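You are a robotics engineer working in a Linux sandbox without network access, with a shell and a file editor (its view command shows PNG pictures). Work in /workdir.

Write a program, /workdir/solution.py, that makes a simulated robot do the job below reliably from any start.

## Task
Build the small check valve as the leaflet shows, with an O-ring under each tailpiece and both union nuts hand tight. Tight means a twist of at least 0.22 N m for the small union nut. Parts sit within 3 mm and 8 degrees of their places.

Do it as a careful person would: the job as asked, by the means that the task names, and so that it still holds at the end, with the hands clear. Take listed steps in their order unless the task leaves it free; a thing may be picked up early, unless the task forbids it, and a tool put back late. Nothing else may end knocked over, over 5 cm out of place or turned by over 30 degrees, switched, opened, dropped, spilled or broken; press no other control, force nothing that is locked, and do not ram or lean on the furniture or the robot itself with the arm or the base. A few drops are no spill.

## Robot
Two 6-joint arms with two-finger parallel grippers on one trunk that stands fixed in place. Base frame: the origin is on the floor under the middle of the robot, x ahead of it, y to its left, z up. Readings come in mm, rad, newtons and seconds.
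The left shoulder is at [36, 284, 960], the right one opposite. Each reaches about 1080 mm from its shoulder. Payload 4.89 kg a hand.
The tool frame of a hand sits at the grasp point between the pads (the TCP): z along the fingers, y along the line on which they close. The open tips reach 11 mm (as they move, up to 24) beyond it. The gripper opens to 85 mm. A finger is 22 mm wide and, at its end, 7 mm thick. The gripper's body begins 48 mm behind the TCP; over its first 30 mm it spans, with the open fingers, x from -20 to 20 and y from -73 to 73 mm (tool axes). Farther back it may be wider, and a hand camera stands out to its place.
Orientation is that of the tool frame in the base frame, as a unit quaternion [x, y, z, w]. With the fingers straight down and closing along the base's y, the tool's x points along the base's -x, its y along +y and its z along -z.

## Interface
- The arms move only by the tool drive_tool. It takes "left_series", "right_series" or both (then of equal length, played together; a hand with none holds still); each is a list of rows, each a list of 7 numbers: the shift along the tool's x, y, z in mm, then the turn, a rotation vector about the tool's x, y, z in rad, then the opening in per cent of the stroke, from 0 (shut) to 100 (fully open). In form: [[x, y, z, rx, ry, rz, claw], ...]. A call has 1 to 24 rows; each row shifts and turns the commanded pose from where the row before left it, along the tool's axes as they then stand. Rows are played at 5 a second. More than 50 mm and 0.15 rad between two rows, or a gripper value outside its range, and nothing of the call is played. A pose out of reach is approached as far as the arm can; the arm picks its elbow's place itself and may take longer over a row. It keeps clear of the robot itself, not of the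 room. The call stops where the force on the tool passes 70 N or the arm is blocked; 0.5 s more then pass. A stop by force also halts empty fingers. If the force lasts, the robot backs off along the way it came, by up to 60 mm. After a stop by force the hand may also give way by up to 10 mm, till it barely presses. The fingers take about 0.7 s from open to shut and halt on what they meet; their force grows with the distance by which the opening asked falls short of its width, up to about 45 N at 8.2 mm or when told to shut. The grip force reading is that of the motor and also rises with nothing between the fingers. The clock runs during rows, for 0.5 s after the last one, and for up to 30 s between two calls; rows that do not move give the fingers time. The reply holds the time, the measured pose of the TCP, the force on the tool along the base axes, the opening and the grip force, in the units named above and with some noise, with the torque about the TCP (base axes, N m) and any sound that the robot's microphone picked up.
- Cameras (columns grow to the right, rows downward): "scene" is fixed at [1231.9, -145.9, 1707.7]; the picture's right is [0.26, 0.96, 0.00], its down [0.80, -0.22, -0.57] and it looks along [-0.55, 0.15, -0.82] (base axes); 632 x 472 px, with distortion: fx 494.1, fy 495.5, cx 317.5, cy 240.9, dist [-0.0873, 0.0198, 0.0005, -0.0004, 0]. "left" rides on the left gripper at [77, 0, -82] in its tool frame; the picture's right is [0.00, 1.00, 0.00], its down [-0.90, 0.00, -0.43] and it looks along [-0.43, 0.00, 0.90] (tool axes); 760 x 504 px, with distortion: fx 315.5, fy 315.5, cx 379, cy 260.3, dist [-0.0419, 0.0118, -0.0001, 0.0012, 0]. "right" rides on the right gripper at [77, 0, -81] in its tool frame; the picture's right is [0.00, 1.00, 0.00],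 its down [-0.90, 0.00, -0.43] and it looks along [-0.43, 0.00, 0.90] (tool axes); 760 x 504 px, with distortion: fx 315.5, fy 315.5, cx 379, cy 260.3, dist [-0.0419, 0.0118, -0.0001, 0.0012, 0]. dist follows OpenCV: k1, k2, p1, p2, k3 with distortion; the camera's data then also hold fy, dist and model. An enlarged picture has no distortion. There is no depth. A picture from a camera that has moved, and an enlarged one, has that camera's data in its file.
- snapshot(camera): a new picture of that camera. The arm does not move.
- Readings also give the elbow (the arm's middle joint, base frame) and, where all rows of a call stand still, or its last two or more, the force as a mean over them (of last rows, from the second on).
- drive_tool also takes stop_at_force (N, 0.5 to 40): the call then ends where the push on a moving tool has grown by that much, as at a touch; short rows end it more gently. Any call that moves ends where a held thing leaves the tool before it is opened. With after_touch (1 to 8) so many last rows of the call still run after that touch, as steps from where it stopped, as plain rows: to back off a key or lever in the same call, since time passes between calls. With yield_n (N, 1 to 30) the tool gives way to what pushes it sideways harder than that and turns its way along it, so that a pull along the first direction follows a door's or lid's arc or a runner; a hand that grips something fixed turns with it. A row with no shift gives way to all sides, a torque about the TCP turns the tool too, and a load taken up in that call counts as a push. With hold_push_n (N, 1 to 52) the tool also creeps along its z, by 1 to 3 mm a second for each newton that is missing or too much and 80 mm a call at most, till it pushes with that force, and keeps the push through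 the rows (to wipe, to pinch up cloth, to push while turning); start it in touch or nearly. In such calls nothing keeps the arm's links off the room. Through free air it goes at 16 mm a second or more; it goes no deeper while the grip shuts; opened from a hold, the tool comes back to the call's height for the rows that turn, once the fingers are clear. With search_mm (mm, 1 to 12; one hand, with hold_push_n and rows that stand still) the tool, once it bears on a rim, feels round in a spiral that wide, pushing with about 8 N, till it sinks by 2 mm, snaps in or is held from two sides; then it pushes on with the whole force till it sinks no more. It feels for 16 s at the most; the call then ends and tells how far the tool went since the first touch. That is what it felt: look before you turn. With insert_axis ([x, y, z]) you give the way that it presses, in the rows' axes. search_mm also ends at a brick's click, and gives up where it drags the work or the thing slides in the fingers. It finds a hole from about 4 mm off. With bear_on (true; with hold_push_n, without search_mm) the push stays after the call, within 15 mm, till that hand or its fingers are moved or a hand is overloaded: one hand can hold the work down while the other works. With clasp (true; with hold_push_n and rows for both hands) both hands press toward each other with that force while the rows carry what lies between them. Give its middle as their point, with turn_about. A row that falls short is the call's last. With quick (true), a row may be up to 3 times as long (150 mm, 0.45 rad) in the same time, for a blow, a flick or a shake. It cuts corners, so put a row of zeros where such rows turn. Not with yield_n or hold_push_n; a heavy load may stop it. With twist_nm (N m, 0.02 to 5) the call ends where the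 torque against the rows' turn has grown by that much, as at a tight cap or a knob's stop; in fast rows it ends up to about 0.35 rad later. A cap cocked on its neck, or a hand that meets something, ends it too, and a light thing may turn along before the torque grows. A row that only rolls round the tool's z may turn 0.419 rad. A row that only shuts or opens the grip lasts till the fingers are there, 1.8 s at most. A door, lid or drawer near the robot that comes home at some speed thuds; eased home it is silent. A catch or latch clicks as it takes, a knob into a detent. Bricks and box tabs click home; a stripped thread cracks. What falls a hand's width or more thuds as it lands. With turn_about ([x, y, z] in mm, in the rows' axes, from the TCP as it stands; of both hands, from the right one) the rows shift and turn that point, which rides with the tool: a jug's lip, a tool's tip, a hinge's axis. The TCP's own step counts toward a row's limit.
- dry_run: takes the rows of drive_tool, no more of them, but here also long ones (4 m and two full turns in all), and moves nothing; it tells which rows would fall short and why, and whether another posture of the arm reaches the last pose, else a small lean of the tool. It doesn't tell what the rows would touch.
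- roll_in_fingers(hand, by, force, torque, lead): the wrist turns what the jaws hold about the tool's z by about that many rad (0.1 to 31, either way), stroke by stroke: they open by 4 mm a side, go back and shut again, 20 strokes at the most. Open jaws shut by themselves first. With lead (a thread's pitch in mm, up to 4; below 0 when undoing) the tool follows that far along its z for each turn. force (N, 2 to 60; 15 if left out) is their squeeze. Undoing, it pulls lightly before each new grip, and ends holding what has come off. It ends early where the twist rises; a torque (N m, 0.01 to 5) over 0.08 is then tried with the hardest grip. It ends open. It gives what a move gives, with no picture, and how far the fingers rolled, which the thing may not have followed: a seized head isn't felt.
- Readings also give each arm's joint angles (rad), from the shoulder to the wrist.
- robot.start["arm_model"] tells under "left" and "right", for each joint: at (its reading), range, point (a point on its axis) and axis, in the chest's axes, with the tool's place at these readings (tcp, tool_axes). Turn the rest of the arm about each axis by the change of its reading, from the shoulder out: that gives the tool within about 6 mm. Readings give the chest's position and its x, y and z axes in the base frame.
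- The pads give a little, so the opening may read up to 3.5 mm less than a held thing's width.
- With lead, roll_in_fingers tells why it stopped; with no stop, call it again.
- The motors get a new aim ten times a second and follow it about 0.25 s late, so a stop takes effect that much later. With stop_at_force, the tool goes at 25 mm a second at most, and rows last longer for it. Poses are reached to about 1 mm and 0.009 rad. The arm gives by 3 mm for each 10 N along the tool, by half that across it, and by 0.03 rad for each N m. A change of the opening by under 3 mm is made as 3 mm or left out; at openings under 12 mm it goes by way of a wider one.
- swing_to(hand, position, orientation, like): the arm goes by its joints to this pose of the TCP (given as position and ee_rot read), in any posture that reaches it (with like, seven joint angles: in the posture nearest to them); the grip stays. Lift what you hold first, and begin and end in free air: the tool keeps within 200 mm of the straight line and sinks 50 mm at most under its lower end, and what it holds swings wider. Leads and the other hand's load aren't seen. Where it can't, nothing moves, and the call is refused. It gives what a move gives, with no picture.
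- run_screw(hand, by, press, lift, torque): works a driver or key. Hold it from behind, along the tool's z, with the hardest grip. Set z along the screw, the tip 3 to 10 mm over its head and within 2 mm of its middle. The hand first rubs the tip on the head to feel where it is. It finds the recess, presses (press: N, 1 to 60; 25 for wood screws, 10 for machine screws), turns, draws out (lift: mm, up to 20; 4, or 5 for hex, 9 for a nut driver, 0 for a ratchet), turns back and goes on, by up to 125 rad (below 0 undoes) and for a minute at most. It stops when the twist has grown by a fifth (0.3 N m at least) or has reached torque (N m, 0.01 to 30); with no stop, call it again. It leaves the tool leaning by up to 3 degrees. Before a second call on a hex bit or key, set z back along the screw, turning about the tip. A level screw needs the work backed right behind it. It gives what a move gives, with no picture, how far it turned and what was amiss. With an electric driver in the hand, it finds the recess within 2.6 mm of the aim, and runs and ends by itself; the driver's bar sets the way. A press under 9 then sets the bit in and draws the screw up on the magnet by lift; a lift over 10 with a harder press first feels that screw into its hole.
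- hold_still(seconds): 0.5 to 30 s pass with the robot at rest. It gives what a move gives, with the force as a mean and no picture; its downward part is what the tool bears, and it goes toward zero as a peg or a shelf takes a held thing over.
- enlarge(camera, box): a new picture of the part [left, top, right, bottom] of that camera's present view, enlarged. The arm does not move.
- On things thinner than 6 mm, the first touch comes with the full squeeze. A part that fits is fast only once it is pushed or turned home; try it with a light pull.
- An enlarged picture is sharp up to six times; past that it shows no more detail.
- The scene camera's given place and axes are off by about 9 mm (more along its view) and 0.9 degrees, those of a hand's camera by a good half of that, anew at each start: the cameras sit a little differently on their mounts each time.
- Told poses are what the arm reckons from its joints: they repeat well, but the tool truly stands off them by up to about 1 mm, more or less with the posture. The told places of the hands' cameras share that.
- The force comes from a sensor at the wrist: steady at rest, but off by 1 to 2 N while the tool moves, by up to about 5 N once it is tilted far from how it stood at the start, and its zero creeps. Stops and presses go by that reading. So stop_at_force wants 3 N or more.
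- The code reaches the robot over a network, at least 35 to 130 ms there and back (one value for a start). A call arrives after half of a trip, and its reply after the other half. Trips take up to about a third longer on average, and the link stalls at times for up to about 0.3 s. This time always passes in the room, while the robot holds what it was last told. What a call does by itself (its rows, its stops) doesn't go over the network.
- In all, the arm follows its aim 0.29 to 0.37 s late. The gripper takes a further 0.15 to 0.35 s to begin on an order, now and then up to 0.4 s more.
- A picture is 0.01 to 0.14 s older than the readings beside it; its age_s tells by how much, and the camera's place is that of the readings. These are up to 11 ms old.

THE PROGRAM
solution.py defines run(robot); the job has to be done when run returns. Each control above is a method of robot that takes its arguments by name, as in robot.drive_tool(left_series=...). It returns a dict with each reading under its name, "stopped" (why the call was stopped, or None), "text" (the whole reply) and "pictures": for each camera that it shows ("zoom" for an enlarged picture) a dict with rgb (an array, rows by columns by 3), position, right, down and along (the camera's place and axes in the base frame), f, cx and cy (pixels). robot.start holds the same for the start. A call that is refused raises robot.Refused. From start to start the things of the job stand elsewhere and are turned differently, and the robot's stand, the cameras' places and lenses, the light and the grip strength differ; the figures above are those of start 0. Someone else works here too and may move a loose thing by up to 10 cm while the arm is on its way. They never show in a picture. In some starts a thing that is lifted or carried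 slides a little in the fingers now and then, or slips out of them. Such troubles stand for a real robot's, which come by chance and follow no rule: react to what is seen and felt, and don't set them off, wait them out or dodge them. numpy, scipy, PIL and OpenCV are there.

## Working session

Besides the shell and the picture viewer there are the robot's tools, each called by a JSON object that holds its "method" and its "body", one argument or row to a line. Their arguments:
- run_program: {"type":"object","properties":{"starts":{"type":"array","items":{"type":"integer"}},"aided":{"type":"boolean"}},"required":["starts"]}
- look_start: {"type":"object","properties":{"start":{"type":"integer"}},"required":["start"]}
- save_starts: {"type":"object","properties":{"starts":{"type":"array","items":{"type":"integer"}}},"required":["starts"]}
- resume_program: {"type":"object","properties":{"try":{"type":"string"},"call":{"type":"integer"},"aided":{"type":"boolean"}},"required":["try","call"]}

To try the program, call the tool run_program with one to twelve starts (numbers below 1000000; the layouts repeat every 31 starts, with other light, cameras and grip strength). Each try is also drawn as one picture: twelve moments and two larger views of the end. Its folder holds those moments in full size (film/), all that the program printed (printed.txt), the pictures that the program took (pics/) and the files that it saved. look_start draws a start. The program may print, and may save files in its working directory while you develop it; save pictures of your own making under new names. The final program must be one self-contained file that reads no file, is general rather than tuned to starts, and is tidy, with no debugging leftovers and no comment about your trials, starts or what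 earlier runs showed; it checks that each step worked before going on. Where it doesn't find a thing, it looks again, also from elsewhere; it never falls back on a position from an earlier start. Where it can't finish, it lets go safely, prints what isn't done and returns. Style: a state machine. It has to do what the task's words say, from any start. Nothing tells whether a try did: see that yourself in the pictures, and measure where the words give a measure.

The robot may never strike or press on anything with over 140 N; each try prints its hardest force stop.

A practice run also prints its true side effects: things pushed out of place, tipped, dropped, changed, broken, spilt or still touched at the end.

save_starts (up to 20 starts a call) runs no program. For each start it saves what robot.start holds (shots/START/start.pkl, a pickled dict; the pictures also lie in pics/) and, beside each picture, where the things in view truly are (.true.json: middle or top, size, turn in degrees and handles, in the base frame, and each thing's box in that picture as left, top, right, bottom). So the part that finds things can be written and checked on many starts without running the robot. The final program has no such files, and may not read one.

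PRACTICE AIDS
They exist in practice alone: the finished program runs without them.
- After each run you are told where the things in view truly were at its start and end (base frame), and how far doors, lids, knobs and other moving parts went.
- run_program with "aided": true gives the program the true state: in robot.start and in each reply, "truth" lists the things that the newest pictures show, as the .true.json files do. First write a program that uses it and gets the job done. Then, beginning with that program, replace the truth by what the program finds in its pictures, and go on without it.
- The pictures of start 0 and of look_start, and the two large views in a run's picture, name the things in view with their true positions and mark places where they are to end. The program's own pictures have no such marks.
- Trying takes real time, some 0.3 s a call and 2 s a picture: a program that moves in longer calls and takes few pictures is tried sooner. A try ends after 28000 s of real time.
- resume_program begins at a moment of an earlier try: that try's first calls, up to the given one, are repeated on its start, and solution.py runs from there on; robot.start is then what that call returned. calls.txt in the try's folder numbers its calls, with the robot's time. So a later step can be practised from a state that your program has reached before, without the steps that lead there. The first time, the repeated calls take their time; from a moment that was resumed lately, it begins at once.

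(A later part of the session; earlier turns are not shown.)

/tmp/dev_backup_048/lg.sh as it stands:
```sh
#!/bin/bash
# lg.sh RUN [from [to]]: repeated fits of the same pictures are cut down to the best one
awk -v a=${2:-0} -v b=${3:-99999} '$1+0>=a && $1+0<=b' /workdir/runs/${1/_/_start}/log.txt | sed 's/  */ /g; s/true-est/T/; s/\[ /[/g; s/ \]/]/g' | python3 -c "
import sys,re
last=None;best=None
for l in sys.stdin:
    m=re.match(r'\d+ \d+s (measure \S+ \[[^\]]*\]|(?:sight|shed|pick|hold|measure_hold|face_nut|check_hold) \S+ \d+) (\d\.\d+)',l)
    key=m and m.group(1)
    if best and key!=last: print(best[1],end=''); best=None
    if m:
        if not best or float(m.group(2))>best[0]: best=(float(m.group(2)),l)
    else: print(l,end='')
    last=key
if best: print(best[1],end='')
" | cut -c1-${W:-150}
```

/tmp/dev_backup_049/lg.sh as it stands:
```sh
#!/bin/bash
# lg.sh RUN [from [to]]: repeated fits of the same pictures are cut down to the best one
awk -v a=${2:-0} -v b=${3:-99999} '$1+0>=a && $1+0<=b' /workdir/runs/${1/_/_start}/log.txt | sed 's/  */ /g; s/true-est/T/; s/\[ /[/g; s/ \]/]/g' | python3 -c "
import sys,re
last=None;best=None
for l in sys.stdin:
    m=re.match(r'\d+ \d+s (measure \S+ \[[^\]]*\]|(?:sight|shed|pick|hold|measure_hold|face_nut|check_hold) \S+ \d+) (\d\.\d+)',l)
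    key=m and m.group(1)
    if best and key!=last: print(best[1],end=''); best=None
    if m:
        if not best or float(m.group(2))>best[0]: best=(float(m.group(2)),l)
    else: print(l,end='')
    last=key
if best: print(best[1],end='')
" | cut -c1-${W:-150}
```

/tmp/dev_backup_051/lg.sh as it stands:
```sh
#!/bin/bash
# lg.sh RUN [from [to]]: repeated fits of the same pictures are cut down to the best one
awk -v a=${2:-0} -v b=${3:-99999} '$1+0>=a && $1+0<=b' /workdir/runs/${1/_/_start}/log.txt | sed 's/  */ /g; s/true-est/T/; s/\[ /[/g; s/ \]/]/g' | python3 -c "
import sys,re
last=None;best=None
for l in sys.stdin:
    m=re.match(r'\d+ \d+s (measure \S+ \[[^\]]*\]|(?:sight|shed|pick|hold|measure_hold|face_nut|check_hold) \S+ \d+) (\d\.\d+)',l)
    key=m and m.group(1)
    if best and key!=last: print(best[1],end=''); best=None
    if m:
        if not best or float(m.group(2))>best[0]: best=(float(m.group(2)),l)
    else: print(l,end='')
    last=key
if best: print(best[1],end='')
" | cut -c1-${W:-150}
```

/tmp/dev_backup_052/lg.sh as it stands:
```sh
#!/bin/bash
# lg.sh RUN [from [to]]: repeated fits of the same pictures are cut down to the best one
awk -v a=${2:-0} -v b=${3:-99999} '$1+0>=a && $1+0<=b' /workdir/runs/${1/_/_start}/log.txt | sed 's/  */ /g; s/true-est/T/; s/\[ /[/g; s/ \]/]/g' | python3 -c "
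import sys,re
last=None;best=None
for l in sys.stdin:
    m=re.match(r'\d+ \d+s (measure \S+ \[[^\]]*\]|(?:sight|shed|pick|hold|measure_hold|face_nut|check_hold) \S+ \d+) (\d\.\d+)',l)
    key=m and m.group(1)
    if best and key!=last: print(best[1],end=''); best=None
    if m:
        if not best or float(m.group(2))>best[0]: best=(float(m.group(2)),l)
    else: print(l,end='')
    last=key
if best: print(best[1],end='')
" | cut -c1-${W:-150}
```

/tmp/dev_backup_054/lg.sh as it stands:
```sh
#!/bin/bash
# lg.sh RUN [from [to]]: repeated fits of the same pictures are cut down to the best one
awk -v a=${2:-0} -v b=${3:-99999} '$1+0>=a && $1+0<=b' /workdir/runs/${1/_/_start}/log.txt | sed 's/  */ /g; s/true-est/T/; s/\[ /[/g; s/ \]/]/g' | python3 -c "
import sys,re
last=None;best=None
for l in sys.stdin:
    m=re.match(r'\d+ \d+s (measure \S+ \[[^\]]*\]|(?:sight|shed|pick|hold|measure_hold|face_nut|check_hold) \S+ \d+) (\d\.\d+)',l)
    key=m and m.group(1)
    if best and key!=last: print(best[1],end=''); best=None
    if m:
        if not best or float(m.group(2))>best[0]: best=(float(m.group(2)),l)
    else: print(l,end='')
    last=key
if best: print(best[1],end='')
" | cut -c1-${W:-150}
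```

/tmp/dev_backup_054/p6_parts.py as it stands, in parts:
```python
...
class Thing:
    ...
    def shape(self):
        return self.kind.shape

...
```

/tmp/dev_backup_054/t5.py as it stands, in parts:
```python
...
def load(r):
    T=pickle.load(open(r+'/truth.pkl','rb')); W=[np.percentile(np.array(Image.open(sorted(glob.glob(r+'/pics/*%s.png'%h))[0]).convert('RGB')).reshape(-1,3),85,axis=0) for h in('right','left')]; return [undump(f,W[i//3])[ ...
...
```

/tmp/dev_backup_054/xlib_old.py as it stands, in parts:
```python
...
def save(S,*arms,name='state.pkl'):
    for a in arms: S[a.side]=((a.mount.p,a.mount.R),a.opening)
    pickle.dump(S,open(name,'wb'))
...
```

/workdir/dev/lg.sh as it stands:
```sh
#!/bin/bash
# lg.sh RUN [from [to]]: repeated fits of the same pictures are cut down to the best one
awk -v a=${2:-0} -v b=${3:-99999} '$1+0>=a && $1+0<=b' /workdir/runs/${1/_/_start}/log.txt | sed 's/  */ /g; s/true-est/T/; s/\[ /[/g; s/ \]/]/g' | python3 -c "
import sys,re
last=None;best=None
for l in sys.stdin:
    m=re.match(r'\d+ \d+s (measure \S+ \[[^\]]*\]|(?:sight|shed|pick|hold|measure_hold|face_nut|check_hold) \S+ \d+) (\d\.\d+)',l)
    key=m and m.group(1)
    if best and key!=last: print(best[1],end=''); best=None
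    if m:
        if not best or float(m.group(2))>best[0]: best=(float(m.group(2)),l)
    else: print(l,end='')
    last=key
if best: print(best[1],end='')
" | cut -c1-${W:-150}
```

View /tmp/a.png

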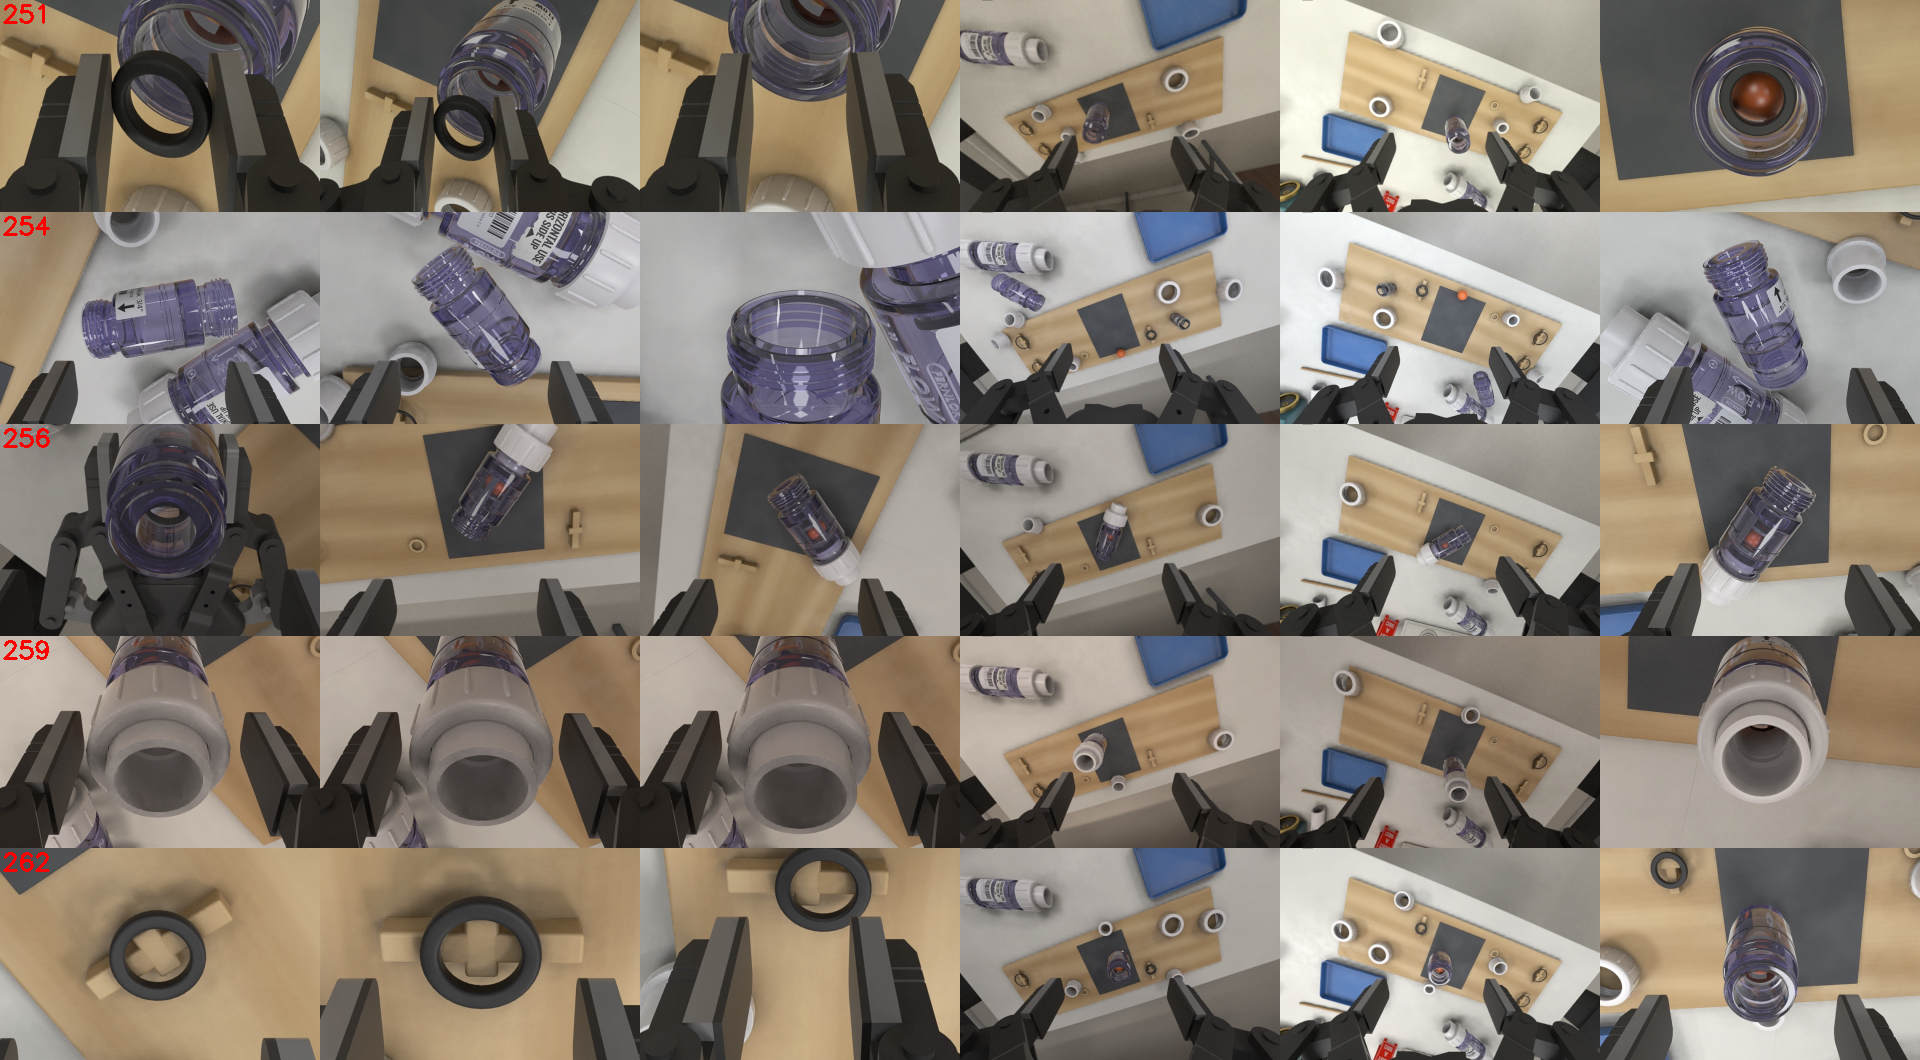

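```bash
cd /workdir; sed -n '505,560p' runs/056_start256/calls.txt | tr '\n' ';'; echo; ls runs/056_start256/pics | awk -F_ '$1>490 && $1<560' | grep png | tr '\n' ' '; echo; python3 - <<'EOF'
import json,glob
for f in sorted(glob.glob('/workdir/runs/056_start256/pics/5[0-5]*_zoom.json')):
    d=json.load(open(f)); print(f[-13:],[round(x,1) for x in d['position']],[round(x,2) for x in d['along']])
EOF
W=160 dev/lg.sh 055_241 | grep -n -A8 "== TURN_OVER" | head -40
```

```text
505 845.1 s drive_tool;506 850.2 s drive_tool;507 851.6 s drive_tool;508 857.2 s drive_tool;509 858.3 s drive_tool;510 859.3 s drive_tool;511 859.4 s snapshot;512 861.7 s drive_tool;513 862.7 s drive_tool;514 862.8 s snapshot;515 865.5 s drive_tool;516 866.5 s drive_tool;517 866.6 s snapshot;518 871.8 s drive_tool;519 872.9 s drive_tool;520 878.5 s drive_tool;521 881.1 s drive_tool;522 882.0 s drive_tool;523 882.1 s snapshot;524 884.1 s drive_tool;525 885.0 s drive_tool;526 885.1 s snapshot;527 887.4 s drive_tool;528 888.3 s drive_tool;529 888.5 s snapshot;530 895.8 s drive_tool;531 898.6 s drive_tool;532 899.5 s drive_tool;533 899.7 s enlarge;534 904.7 s drive_tool;535 905.6 s drive_tool;536 905.8 s enlarge;537 910.8 s drive_tool;538 911.7 s drive_tool;539 911.8 s enlarge;540 913.1 s drive_tool;541 916.6 s drive_tool;542 918.6 s drive_tool;543 919.9 s drive_tool;544 926.1 s drive_tool;545 928.1 s drive_tool;546 929.0 s drive_tool;547 932.1 s drive_tool;548 933.4 s drive_tool;549 935.2 s drive_tool;550 936.1 s drive_tool;551 939.3 s drive_tool;552 940.2 s drive_tool;553 940.3 s enlarge;554 945.3 s drive_tool;555 946.3 s drive_tool;556 946.4 s enlarge;557 947.8 s drive_tool;558 948.8 s drive_tool;559 948.9 s enlarge;560 953.7 s drive_tool;
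497_zoom.png 507_zoom.png 515_zoom.png 534_zoom.png 552_zoom.png 555_zoom.png 
507_zoom.json [556.5, 84.9, 1128.3] [0.35, -0.25, -0.9]
515_zoom.json [677.4, -10.8, 1127.8] [-0.32, 0.28, -0.9]
534_zoom.json [698.7, 67.4, 1159.8] [-0.43, -0.17, -0.89]
552_zoom.json [697.0, -6.6, 1059.5] [-0.05, -0.44, -0.89]
555_zoom.json [594.1, -148.0, 1059.4] [0.42, 0.14, -0.89]
144:460 752s == TURN_OVER O-ring
145-465 760s circles 10.5 [113] 0.97 [627.2 32.9 1029.7] d [1.6 -0.6]
146-467 765s feel turn_over False short [0.1 0.6 0.3] at [625.9 35.3 1016.9] w 70.8
147-477 795s feel put_down True short [0.3 0.1 8.6] at [663.7 -42.5 890.3] w 48.8
148-479 798s == STAND O-ring
149-486 809s measure FIG [114, 115] 0.49 [664.5 -43.6 798.3] d [-0. -1.1 -0.9] [0.2 -0.1] T [0.4 0.8 0.7] t180
150-486 809s == FETCH O-ring
151-492 818s circles 10.5 [116, 117] 0.95 [664.7 -43.7 902.8] d [0.1 0.1]
152-499 830s measure O_RING [118, 119] 1.00 [470.1 95.3 779.] d [1.4 0.3 0.1] [-0.2 0.2] T [-0.1 -0.3 -0.3] t0
--
250:776 1285s == TURN_OVER 
251-781 1294s sight FIG 181 0.57 d(tool) [1.2 0.4 0.2] [-0.5 0.2] w 70.4 T [-0.8 0.6 -0.7] t10
252-783 1298s feel turn_over False short [0. 0.7 -0.1] at [629.2 33.1 1041.5] w 70.4
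253-790 1319s sight FIG 182 0.55 d(tool) [-0.3 -0.1 -0.1] [0.1 -0.] w 51.6 T [-0.7 0.9 -0.1] t10
254-792 1325s sight FIG 183 0.64 d(tool) [-0.1 -0.1 0.] [0.1 -0.2] w 51.6 T [0.2 0. 0.2] t0
255-794 1330s feel put_down True short [-0.5 0.3 8.8] at [662.6 -42.5 915.2] w 51.6
256-796 1334s == STAND 
257-803 1344s measure FIG [184, 185] 0.50 [663.9 -41.7 798.6] d [0.7 0.5 -0.7] [0.3 -0.1] T [-0.2 -0.2 0.4] t0
258-803 1344s == FINISH 
```

```bash
cd /workdir; sed -n '474,506p' runs/056_start256/calls.txt | tr '\n' ';'; echo; echo; sed -n '458,488p' runs/055_start241/calls.txt | tr '\n' ';'; python3 - <<'EOF'
import numpy as np,cv2
from PIL import Image
r='/workdir/runs/056_start256/'
ims=[cv2.resize(np.array(Image.open(r+f).convert('RGB')),(640,440)) for f in ('pics/507_zoom.png','pics/515_zoom.png','pics/534_zoom.png','pics/552_zoom.png','pics/555_zoom.png','film/08_827s.png')]
Image.fromarray((255*(np.vstack([np.hstack(ims[:3]),np.hstack(ims[3:])])/255.)**.75).astype('uint8')).save('/tmp/a.png')
EOF
```

```text
474 778.4 s drive_tool;475 779.8 s drive_tool;476 781.1 s drive_tool;477 782.5 s drive_tool;478 783.8 s drive_tool;479 785.1 s drive_tool;480 786.7 s drive_tool;481 790.5 s drive_tool;482 792.2 s drive_tool;483 792.3 s enlarge;484 793.3 s drive_tool;485 796.5 s drive_tool;486 798.7 s drive_tool;487 800.2 s drive_tool;488 801.5 s drive_tool;489 807.4 s drive_tool;490 813.0 s drive_tool;491 817.7 s drive_tool;492 822.5 s drive_tool;493 823.5 s drive_tool;494 826.9 s drive_tool;495 828.3 s drive_tool;496 829.8 s drive_tool;497 830.8 s drive_tool;498 833.7 s drive_tool;499 834.7 s drive_tool;500 834.8 s enlarge;501 839.8 s drive_tool;502 840.8 s drive_tool;503 840.9 s enlarge;504 843.5 s drive_tool;505 845.1 s drive_tool;506 850.2 s drive_tool;

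458 749.5 s drive_tool;459 750.8 s drive_tool;460 752.1 s drive_tool;461 753.4 s drive_tool;462 755.0 s drive_tool;463 758.7 s drive_tool;464 760.4 s drive_tool;465 760.5 s enlarge;466 761.5 s drive_tool;467 764.7 s drive_tool;468 766.7 s drive_tool;469 768.2 s drive_tool;470 769.5 s drive_tool;471 775.4 s drive_tool;472 780.9 s drive_tool;473 785.7 s drive_tool;474 786.6 s drive_tool;475 791.2 s drive_tool;476 792.1 s drive_tool;477 795.2 s drive_tool;478 796.6 s drive_tool;479 798.1 s drive_tool;480 799.1 s drive_tool;481 802.0 s drive_tool;482 803.0 s drive_tool;483 803.0 s enlarge;484 808.1 s drive_tool;485 809.0 s drive_tool;486 809.1 s enlarge;487 810.8 s drive_tool;488 811.7 s drive_tool;
```

View /tmp/a.png

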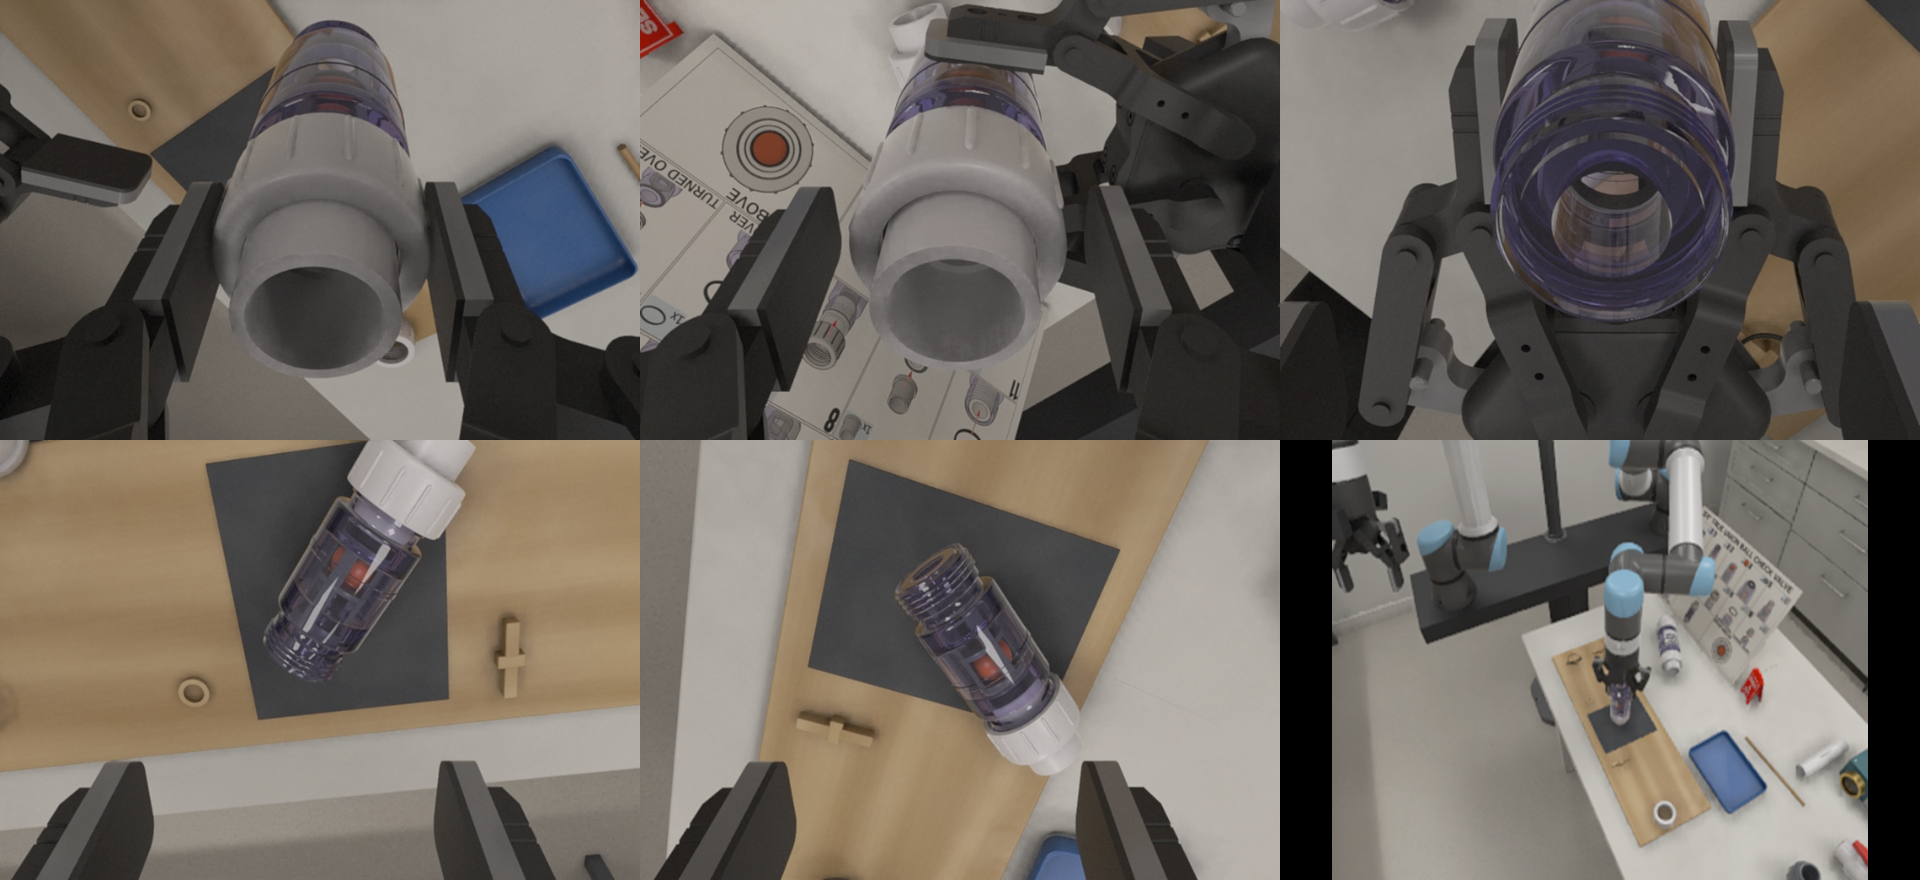

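```bash
cd /workdir; python3 - <<'EOF'
import numpy as np,cv2
from PIL import Image
r='/workdir/runs/056_start256/'
a=np.array(Image.open(r+'film/08_827s.png').convert('RGB')); b=np.array(Image.open(r+'film/11_1351s.png').convert('RGB')); h,w=a.shape[:2]; print(h,w)
c=lambda m:cv2.resize(m[int(.45*h):int(.78*h),int(.42*w):int(.66*w)],(600,620),interpolation=cv2.INTER_CUBIC)
Image.fromarray((255*(np.hstack([c(a),c(b)])/255.)**.75).astype('uint8')).save('/tmp/a.png')
EOF
grep -h "feel put_down" runs/05[0-5]_start*/log.txt | grep "w 48\|w 49" | sed 's/  */ /g; s/\[ /[/g' | awk '{print $5, $9}' | tr -d ']' | sort -k2 -n | awk '{printf "%s:%s ", substr($1,1,1), $2}'
```

```text
400 640
T:3. T:4.3 T:4.3 T:4.7 T:4.8 T:4.9 T:5.3 T:5.5 T:5.5 T:5.5 T:5.9 T:6. T:6.1 T:6.1 T:6.2 T:6.3 T:6.4 T:6.4 T:6.4 T:6.5 T:6.6 T:6.6 T:6.8 T:6.8 T:6.8 T:6.9 T:6.9 T:6.9 T:6.9 T:7. T:7.1 T:7.1 T:7.2 T:7.2 T:7.3 T:7.3 T:7.4 T:7.4 T:7.4 T:7.5 T:7.5 T:7.5 T:7.5 T:7.5 T:7.6 T:7.6 T:7.7 T:7.7 T:7.7 T:7.8 T:7.8 T:7.8 T:7.9 T:7.9 T:8. T:8. T:8. T:8. T:8. T:8.1 T:8.2 T:8.2 T:8.2 T:8.3 T:8.3 T:8.3 T:8.3 T:8.3 T:8.4 T:8.4 T:8.4 T:8.4 T:8.4 T:8.5 T:8.5 T:8.5 T:8.5 T:8.5 T:8.5 T:8.5 T:8.6 T:8.6 T:8.6 T:8.6 T:8.6 T:8.7 T:8.7 T:8.7 T:8.8 T:8.9 T:8.9 T:8.9 T:8.9 T:8.9 T:9. T:9. T:9. T:9. T:9. T:9.1 T:9.2 T:9.2 T:9.3 T:9.3 T:9.5 T:9.9 T:14.5 
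```

View /tmp/a.png

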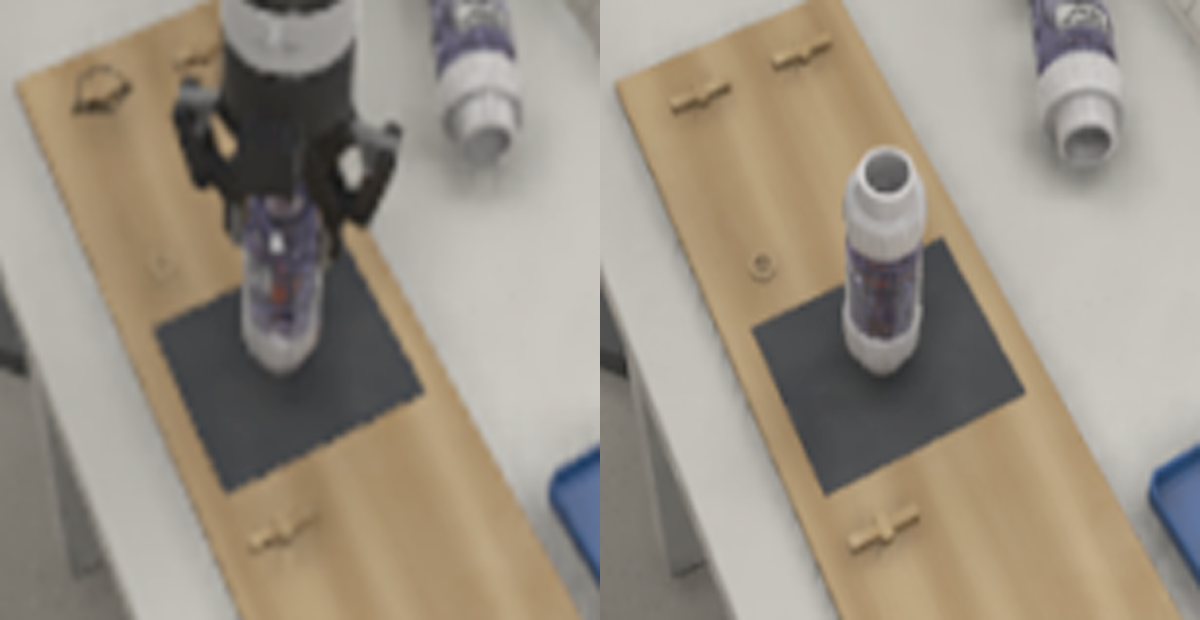

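```bash
cd /workdir; grep -l "stand: no body" runs/04[5-9]_*/printed.txt runs/05*_*/printed.txt; ls -d runs/04[5-9]_* runs/05*_* | wc -l
cp solution.py /tmp/final_056.py
cat >> solution.py <<'EOF'

def run(robot):
    readings = dict(robot.start)
    model = robot.start.get("arm_model")
    def show(tag):
        r = robot.snapshot(camera="scene"); robot.snapshot(camera="left")
        print(tag, "%.1f" % r.get("t", 0), [(t["name"][-9:], t["centre"], t["tilt"]) for t in r.get("truth", []) if t["name"] in ("clear valve body", "small tailpiece")])
    def do(rows, tag):
        r = robot.drive_tool(left_series=rows)
        print(tag, r["left_position"], r["left_width"], r["left_force"], r["left_moment"], r["stopped"], r.get("heard")); show("  ")
    print(readings["left_position"], readings["left_ee_rot"], readings["left_width"], readings["left_force"], readings["left_moment"]); show("start")
    c = 6400 / 85
    do([[0, 0, 0, 0, 0, 0, c]], "open")
    do([[0, 0, -14, 0, 0, 0, c]] * 4, "back")
    robot.hold_still(seconds=2); show("wait")
EOF
```

```text
runs/045_start101/printed.txt
runs/047_start56/printed.txt
runs/048_start85/printed.txt
runs/049_start193/printed.txt
runs/050_start199/printed.txt
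runs/050_start203/printed.txt
runs/053_start232/printed.txt
runs/056_start256/printed.txt
132
```

{"method": "resume_program", "body": {
  "try": "056_start256",
  "call": 494,
  "aided": true
}}

```text
start 256: the program ran to its end; ended at 833 s after 11 calls; force stops 0; side effects: none; picture: runs/057_start256/film.png
truly, at the start (base frame, mm): clear valve body middle [690.0, 101.0, 784.0], turned 178.0 degrees; grey ball cage middle [750.0, -137.0, 796.0], turned 167.0 degrees; orange check ball middle [644.0, -161.0, 783.0], turned 130.0 degrees; thick seat seal middle [795.0, -160.0, 781.0], turned 0.0 degrees; small tailpiece middle [535.0, -4.0, 780.0], turned 107.0 degrees; small tailpiece middle [533.0, -111.0, 783.0], turned 143.0 degrees; white seat carrier middle [697.0, -113.0, 785.0], turned 103.0 degrees; thin o-ring middle [465.0, -65.0, 780.0], turned 0.0 degrees; small union nut middle [856.0, -53.0, 782.0], turned -108.0 degrees; thin o-ring middle [465.0, -150.0, 780.0], turned 0.0 degrees; small union nut middle [949.0, -127.0, 782.0], turned 20.0 degrees; plywood valve board middle [700.0, -110.0, 769.0], turned 0.0 degrees; inlet tailpiece middle [478.0, 156.0, 791.0], turned 66.0 degrees; inlet union nut middle [495.0, 148.0, 791.0], turned -114.0 degrees; valve leaflet middle [524.0, 316.0, 893.0], turned 1.0 degrees; clear check valve middle [550.0, 124.0, 791.0], turned 66.0 degrees
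truly, at the end (base frame, mm): clear valve body middle [709.0, -89.0, 796.0], turned 140.0 degrees; small tailpiece middle [535.0, -4.0, 780.0], turned 107.0 degrees; small tailpiece middle [750.0, -38.0, 797.0], turned 140.0 degrees; small union nut middle [741.0, -50.0, 797.0], turned -37.0 degrees; thin o-ring middle [467.0, -150.0, 780.0], turned 1.0 degrees; small union nut middle [949.0, -127.0, 782.0], turned 20.0 degrees; plywood valve board middle [700.0, -110.0, 769.0], turned 0.0 degrees; outlet tailpiece middle [623.0, 91.0, 791.0], turned -114.0 degrees; outlet union nut middle [606.0, 99.0, 791.0], turned 66.0 degrees; clear check valve middle [550.0, 124.0, 791.0], turned 66.0 degrees; blue parts tray middle [925.0, 65.0, 770.0], turned 2.0 degrees; inlet union nut middle [495.0, 148.0, 791.0], turned -114.0 degrees; inlet tailpiece middle [478.0, 156.0, 791.0], turned 66.0 degrees; red desk sign middle [779.0, 246.0, 807.0], turned -16.0 degrees; desk sign back leaf middle [785.0, 265.0, 807.0], turned to 0.0 degrees (shut -20.0, open 0.0); wooden dowel middle [975.0, 175.0, 764.0], turned 6.0 degrees
truly, parts that move: desk sign back leaf turns from -20 (shut) to 0 (open) degrees: 0 at the start, 0 to 0 on the way, 0 at the end
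[689.9, -110.1, 888.0] [0.343, 0.939, -0.001, 0.004] 49.3 [0.5, -0.4, 0.7] [0.04, 0.05, 0.03]
start 0.0 [('alve body', [691.0, -111.0, 851.0], 180), ('tailpiece', [535.0, -4.0, 780.0], 22), ('tailpiece', [691.0, -110.0, 785.0], 180)]
open [689.9, -110.1, 888.0] 64.0 [0.4, -0.3, 0.0] [0.05, 0.03, 0.03] None None
   0.0 [('alve body', [696.0, -104.0, 852.0], 177), ('tailpiece', [535.0, -4.0, 780.0], 22), ('tailpiece', [699.0, -101.0, 786.0], 177)]
back [689.7, -110.1, 943.9] 64.0 [0.2, -0.5, -0.5] [0.06, 0.01, 0.0] None thud
   0.0 [('alve body', [709.0, -89.0, 796.0], 89), ('tailpiece', [535.0, -4.0, 780.0], 22), ('tailpiece', [750.0, -38.0, 797.0], 89)]
wait 0.0 [('alve body', [709.0, -89.0, 796.0], 89), ('tailpiece', [535.0, -4.0, 780.0], 22), ('tailpiece', [750.0, -38.0, 797.0], 89)]
```

```bash
cd /workdir; cp solution.py /tmp/diag.py; cp /tmp/final_056.py solution.py; md5sum solution.py
```

```text
ac74d9969f4c2c14c5230237bb7e21c3  solution.py
```

```bash
cd /workdir; ls runs/057_start256/pics | grep png | tr '\n' ' '; python3 - <<'EOF'
import numpy as np,cv2,glob
from PIL import Image
r='/workdir/runs/057_start256/pics/'
L=sorted(glob.glob(r+'*_left.png'))[-4:-1]; S=sorted(glob.glob(r+'*_scene.png'))[-4:-1]; print(L,S)
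ims=[cv2.resize(np.array(Image.open(f).convert('RGB'))[60:460,180:580],(600,600),interpolation=cv2.INTER_CUBIC) for f in L]
Image.fromarray((255*(np.hstack(ims)/255.)**.7).astype('uint8')).save('/tmp/a.png')
EOF
for s in 045_101 047_56 048_85 049_193 050_199 050_203; do echo == $s; W=150 dev/lg.sh $s | grep -B3 "stand: no body" | head -8; done
```

```text
548_scene.png 549_left.png 551_scene.png 552_left.png 554_scene.png 555_left.png 557_scene.png 558_left.png ['/workdir/runs/057_start256/pics/549_left.png', '/workdir/runs/057_start256/pics/552_left.png', '/workdir/runs/057_start256/pics/555_left.png'] ['/workdir/runs/057_start256/pics/548_scene.png', '/workdir/runs/057_start256/pics/551_scene.png', '/workdir/runs/057_start256/pics/554_scene.png']
== 045_101
83 174s feel put_down True short [0. -0.2 25.6] at [596.9 -77. 820.7] w 42.0
85 177s == STAND cage
92 194s measure INLET_UP [25, 26] 0.06 [639.1 -25.4 812.6] d [-2. -6.3 2.9] [-0.61 -0.79 0.04] T [-91.3 90.5 -30.6] t90
92 194s PRINT stand: no body is at [609. -60. 812.]
== 047_56
560 949s measure FIG [121, 122] 0.51 [669.6 -131.1 796.9] d [-0.5 -0.2 0.3] [0. -0.2] T [0.4 0.2 0.1] t180
560 949s grasp left cost -2 lean 0 tilt 0 0.2s
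563 953s pick FIG 123 0.59 d(tool) [0.4 0.1 -1.1] [0. -0.] w 64.0 T [0.6 -0.1 -0.9] t180
563 953s PRINT stand: no body is at [670. -131. 849.]
--
596 1026s measure FIG [130, 131] 0.55 [670.2 -130.9 797.2] d [0.7 -0.8 0.1] [0.1 -0.] T [-0.3 -0.1 -0.2] t180
596 1026s grasp right cost -2 lean 0 tilt 0 0.3s
599 1032s pick FIG 132 0.62 d(tool) [0.5 0.1 -0.7] [0.6 0.2] w 64.4 T [0.3 0.1 -0.9] t180
== 048_85
450 747s survey n nut [992 -177 780] t22 | -ring [464 -64 780] t0 | piece [874 138 780] t90 | n nut [483 120 785] t90 | body [918 -227 785] t90
450 747s == STAND union nut
457 787s measure FIG [108, 109] 0.20 [870. -231.7 756.] d [3.9 -4.9 -22.8] [1. 0. 0.09] T [-344.8 143.6 45.2] t72
457 787s PRINT stand: no body is at [918. -227. 785.]
== 049_193
896 1615s survey -ring [501 30 772] t0 | piece [570 -65 780] t22 | n nut [678 -68 785] t90 | body [546 252 839] t0
896 1615s == STAND O-ring
903 1645s measure FIG [205, 206] 0.23 [543.3 257.3 778.7] d [-3.1 6.2 -8.4] [-0.2 0.6] T [107.9 -215.9 3.3] t180
903 1645s PRINT stand: no body is at [546. 252. 839.]
== 050_199
592 1055s survey n nut [880 13 782] t0 | body [655 49 849] t0
592 1055s == STAND union nut
599 1071s measure FIG [132, 133] 0.32 [656.4 50.4 793.6] d [0. 0.8 -3.6] [-1.9 -0.5] T [1.3 -1. 5.4] t180
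599 1071s PRINT stand: no body is at [655. 49. 849.]
--
623 1115s survey n nut [879 11 782] t0 | body [654 49 849] t0
623 1115s == STAND union nut
630 1130s measure FIG [140, 141] 0.29 [656.6 50.1 793.4] d [0.4 1.1 -3.8] [-2. -0.1] T [1.3 -1. 5.6] t180
== 050_203
691 1194s survey body [631 17 849] t0 | n nut [674 264 785] t90
691 1194s == STAND union nut
698 1218s measure FIG [153, 154] 0.32 [629. 18.8 796.8] d [-3. 2.9 -0.3] [-1. 1.5] T [2.9 -2.2 1.2] t174
698 1218s PRINT stand: no body is at [631. 17. 849.]
--
723 1263s survey n nut [676 276 785] t90 | body [631 18 849] t0
723 1263s == STAND union nut
730 1287s measure FIG [161, 162] 0.29 [629. 19.1 794.9] d [-3. 1.9 -2.2] [-0.8 1.4] T [2.7 -2.4 3.1] t174
```

View /tmp/a.png

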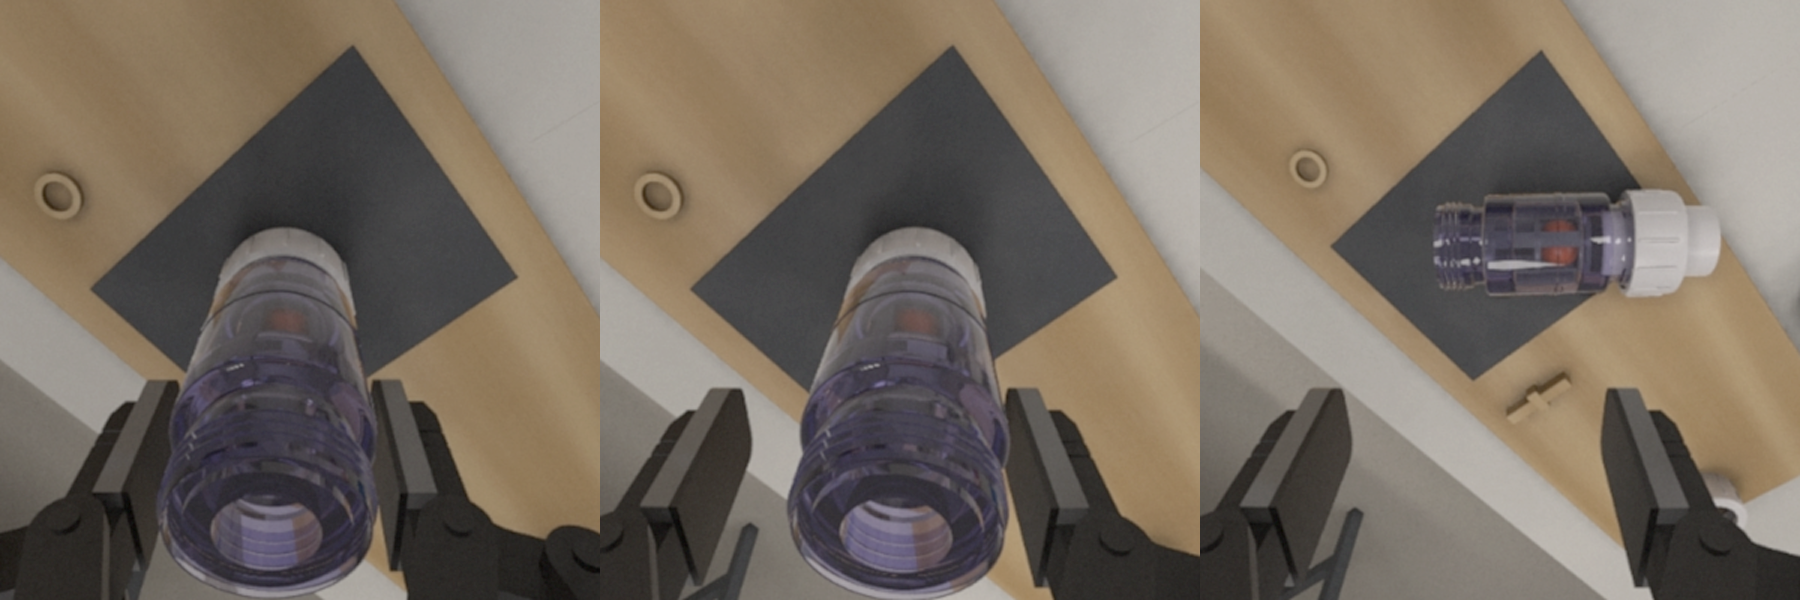

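```bash
cd /workdir; cmp solution.py runs/056_start251/solution.py && cmp solution.py runs/056_start262/solution.py && echo "identical to the tested file"; python3 -m pyflakes solution.py 2>/dev/null; tail -5 solution.py; grep -h "nut tight" runs/056_*/printed.txt | awk '{print $4}' | sort -n | sed -n '1p;$p'; grep -h -c "nut tight" runs/056_*/printed.txt | tr '\n' ' '
```

```text
identical to the tested file

def run(robot):
    job, state = Job(robot), State.CALIBRATE
    while state is not State.DONE:
        state = job.step(state)
0.34
0.44
2 2 2 2 2 2 2 2 2 2 2 2 
```

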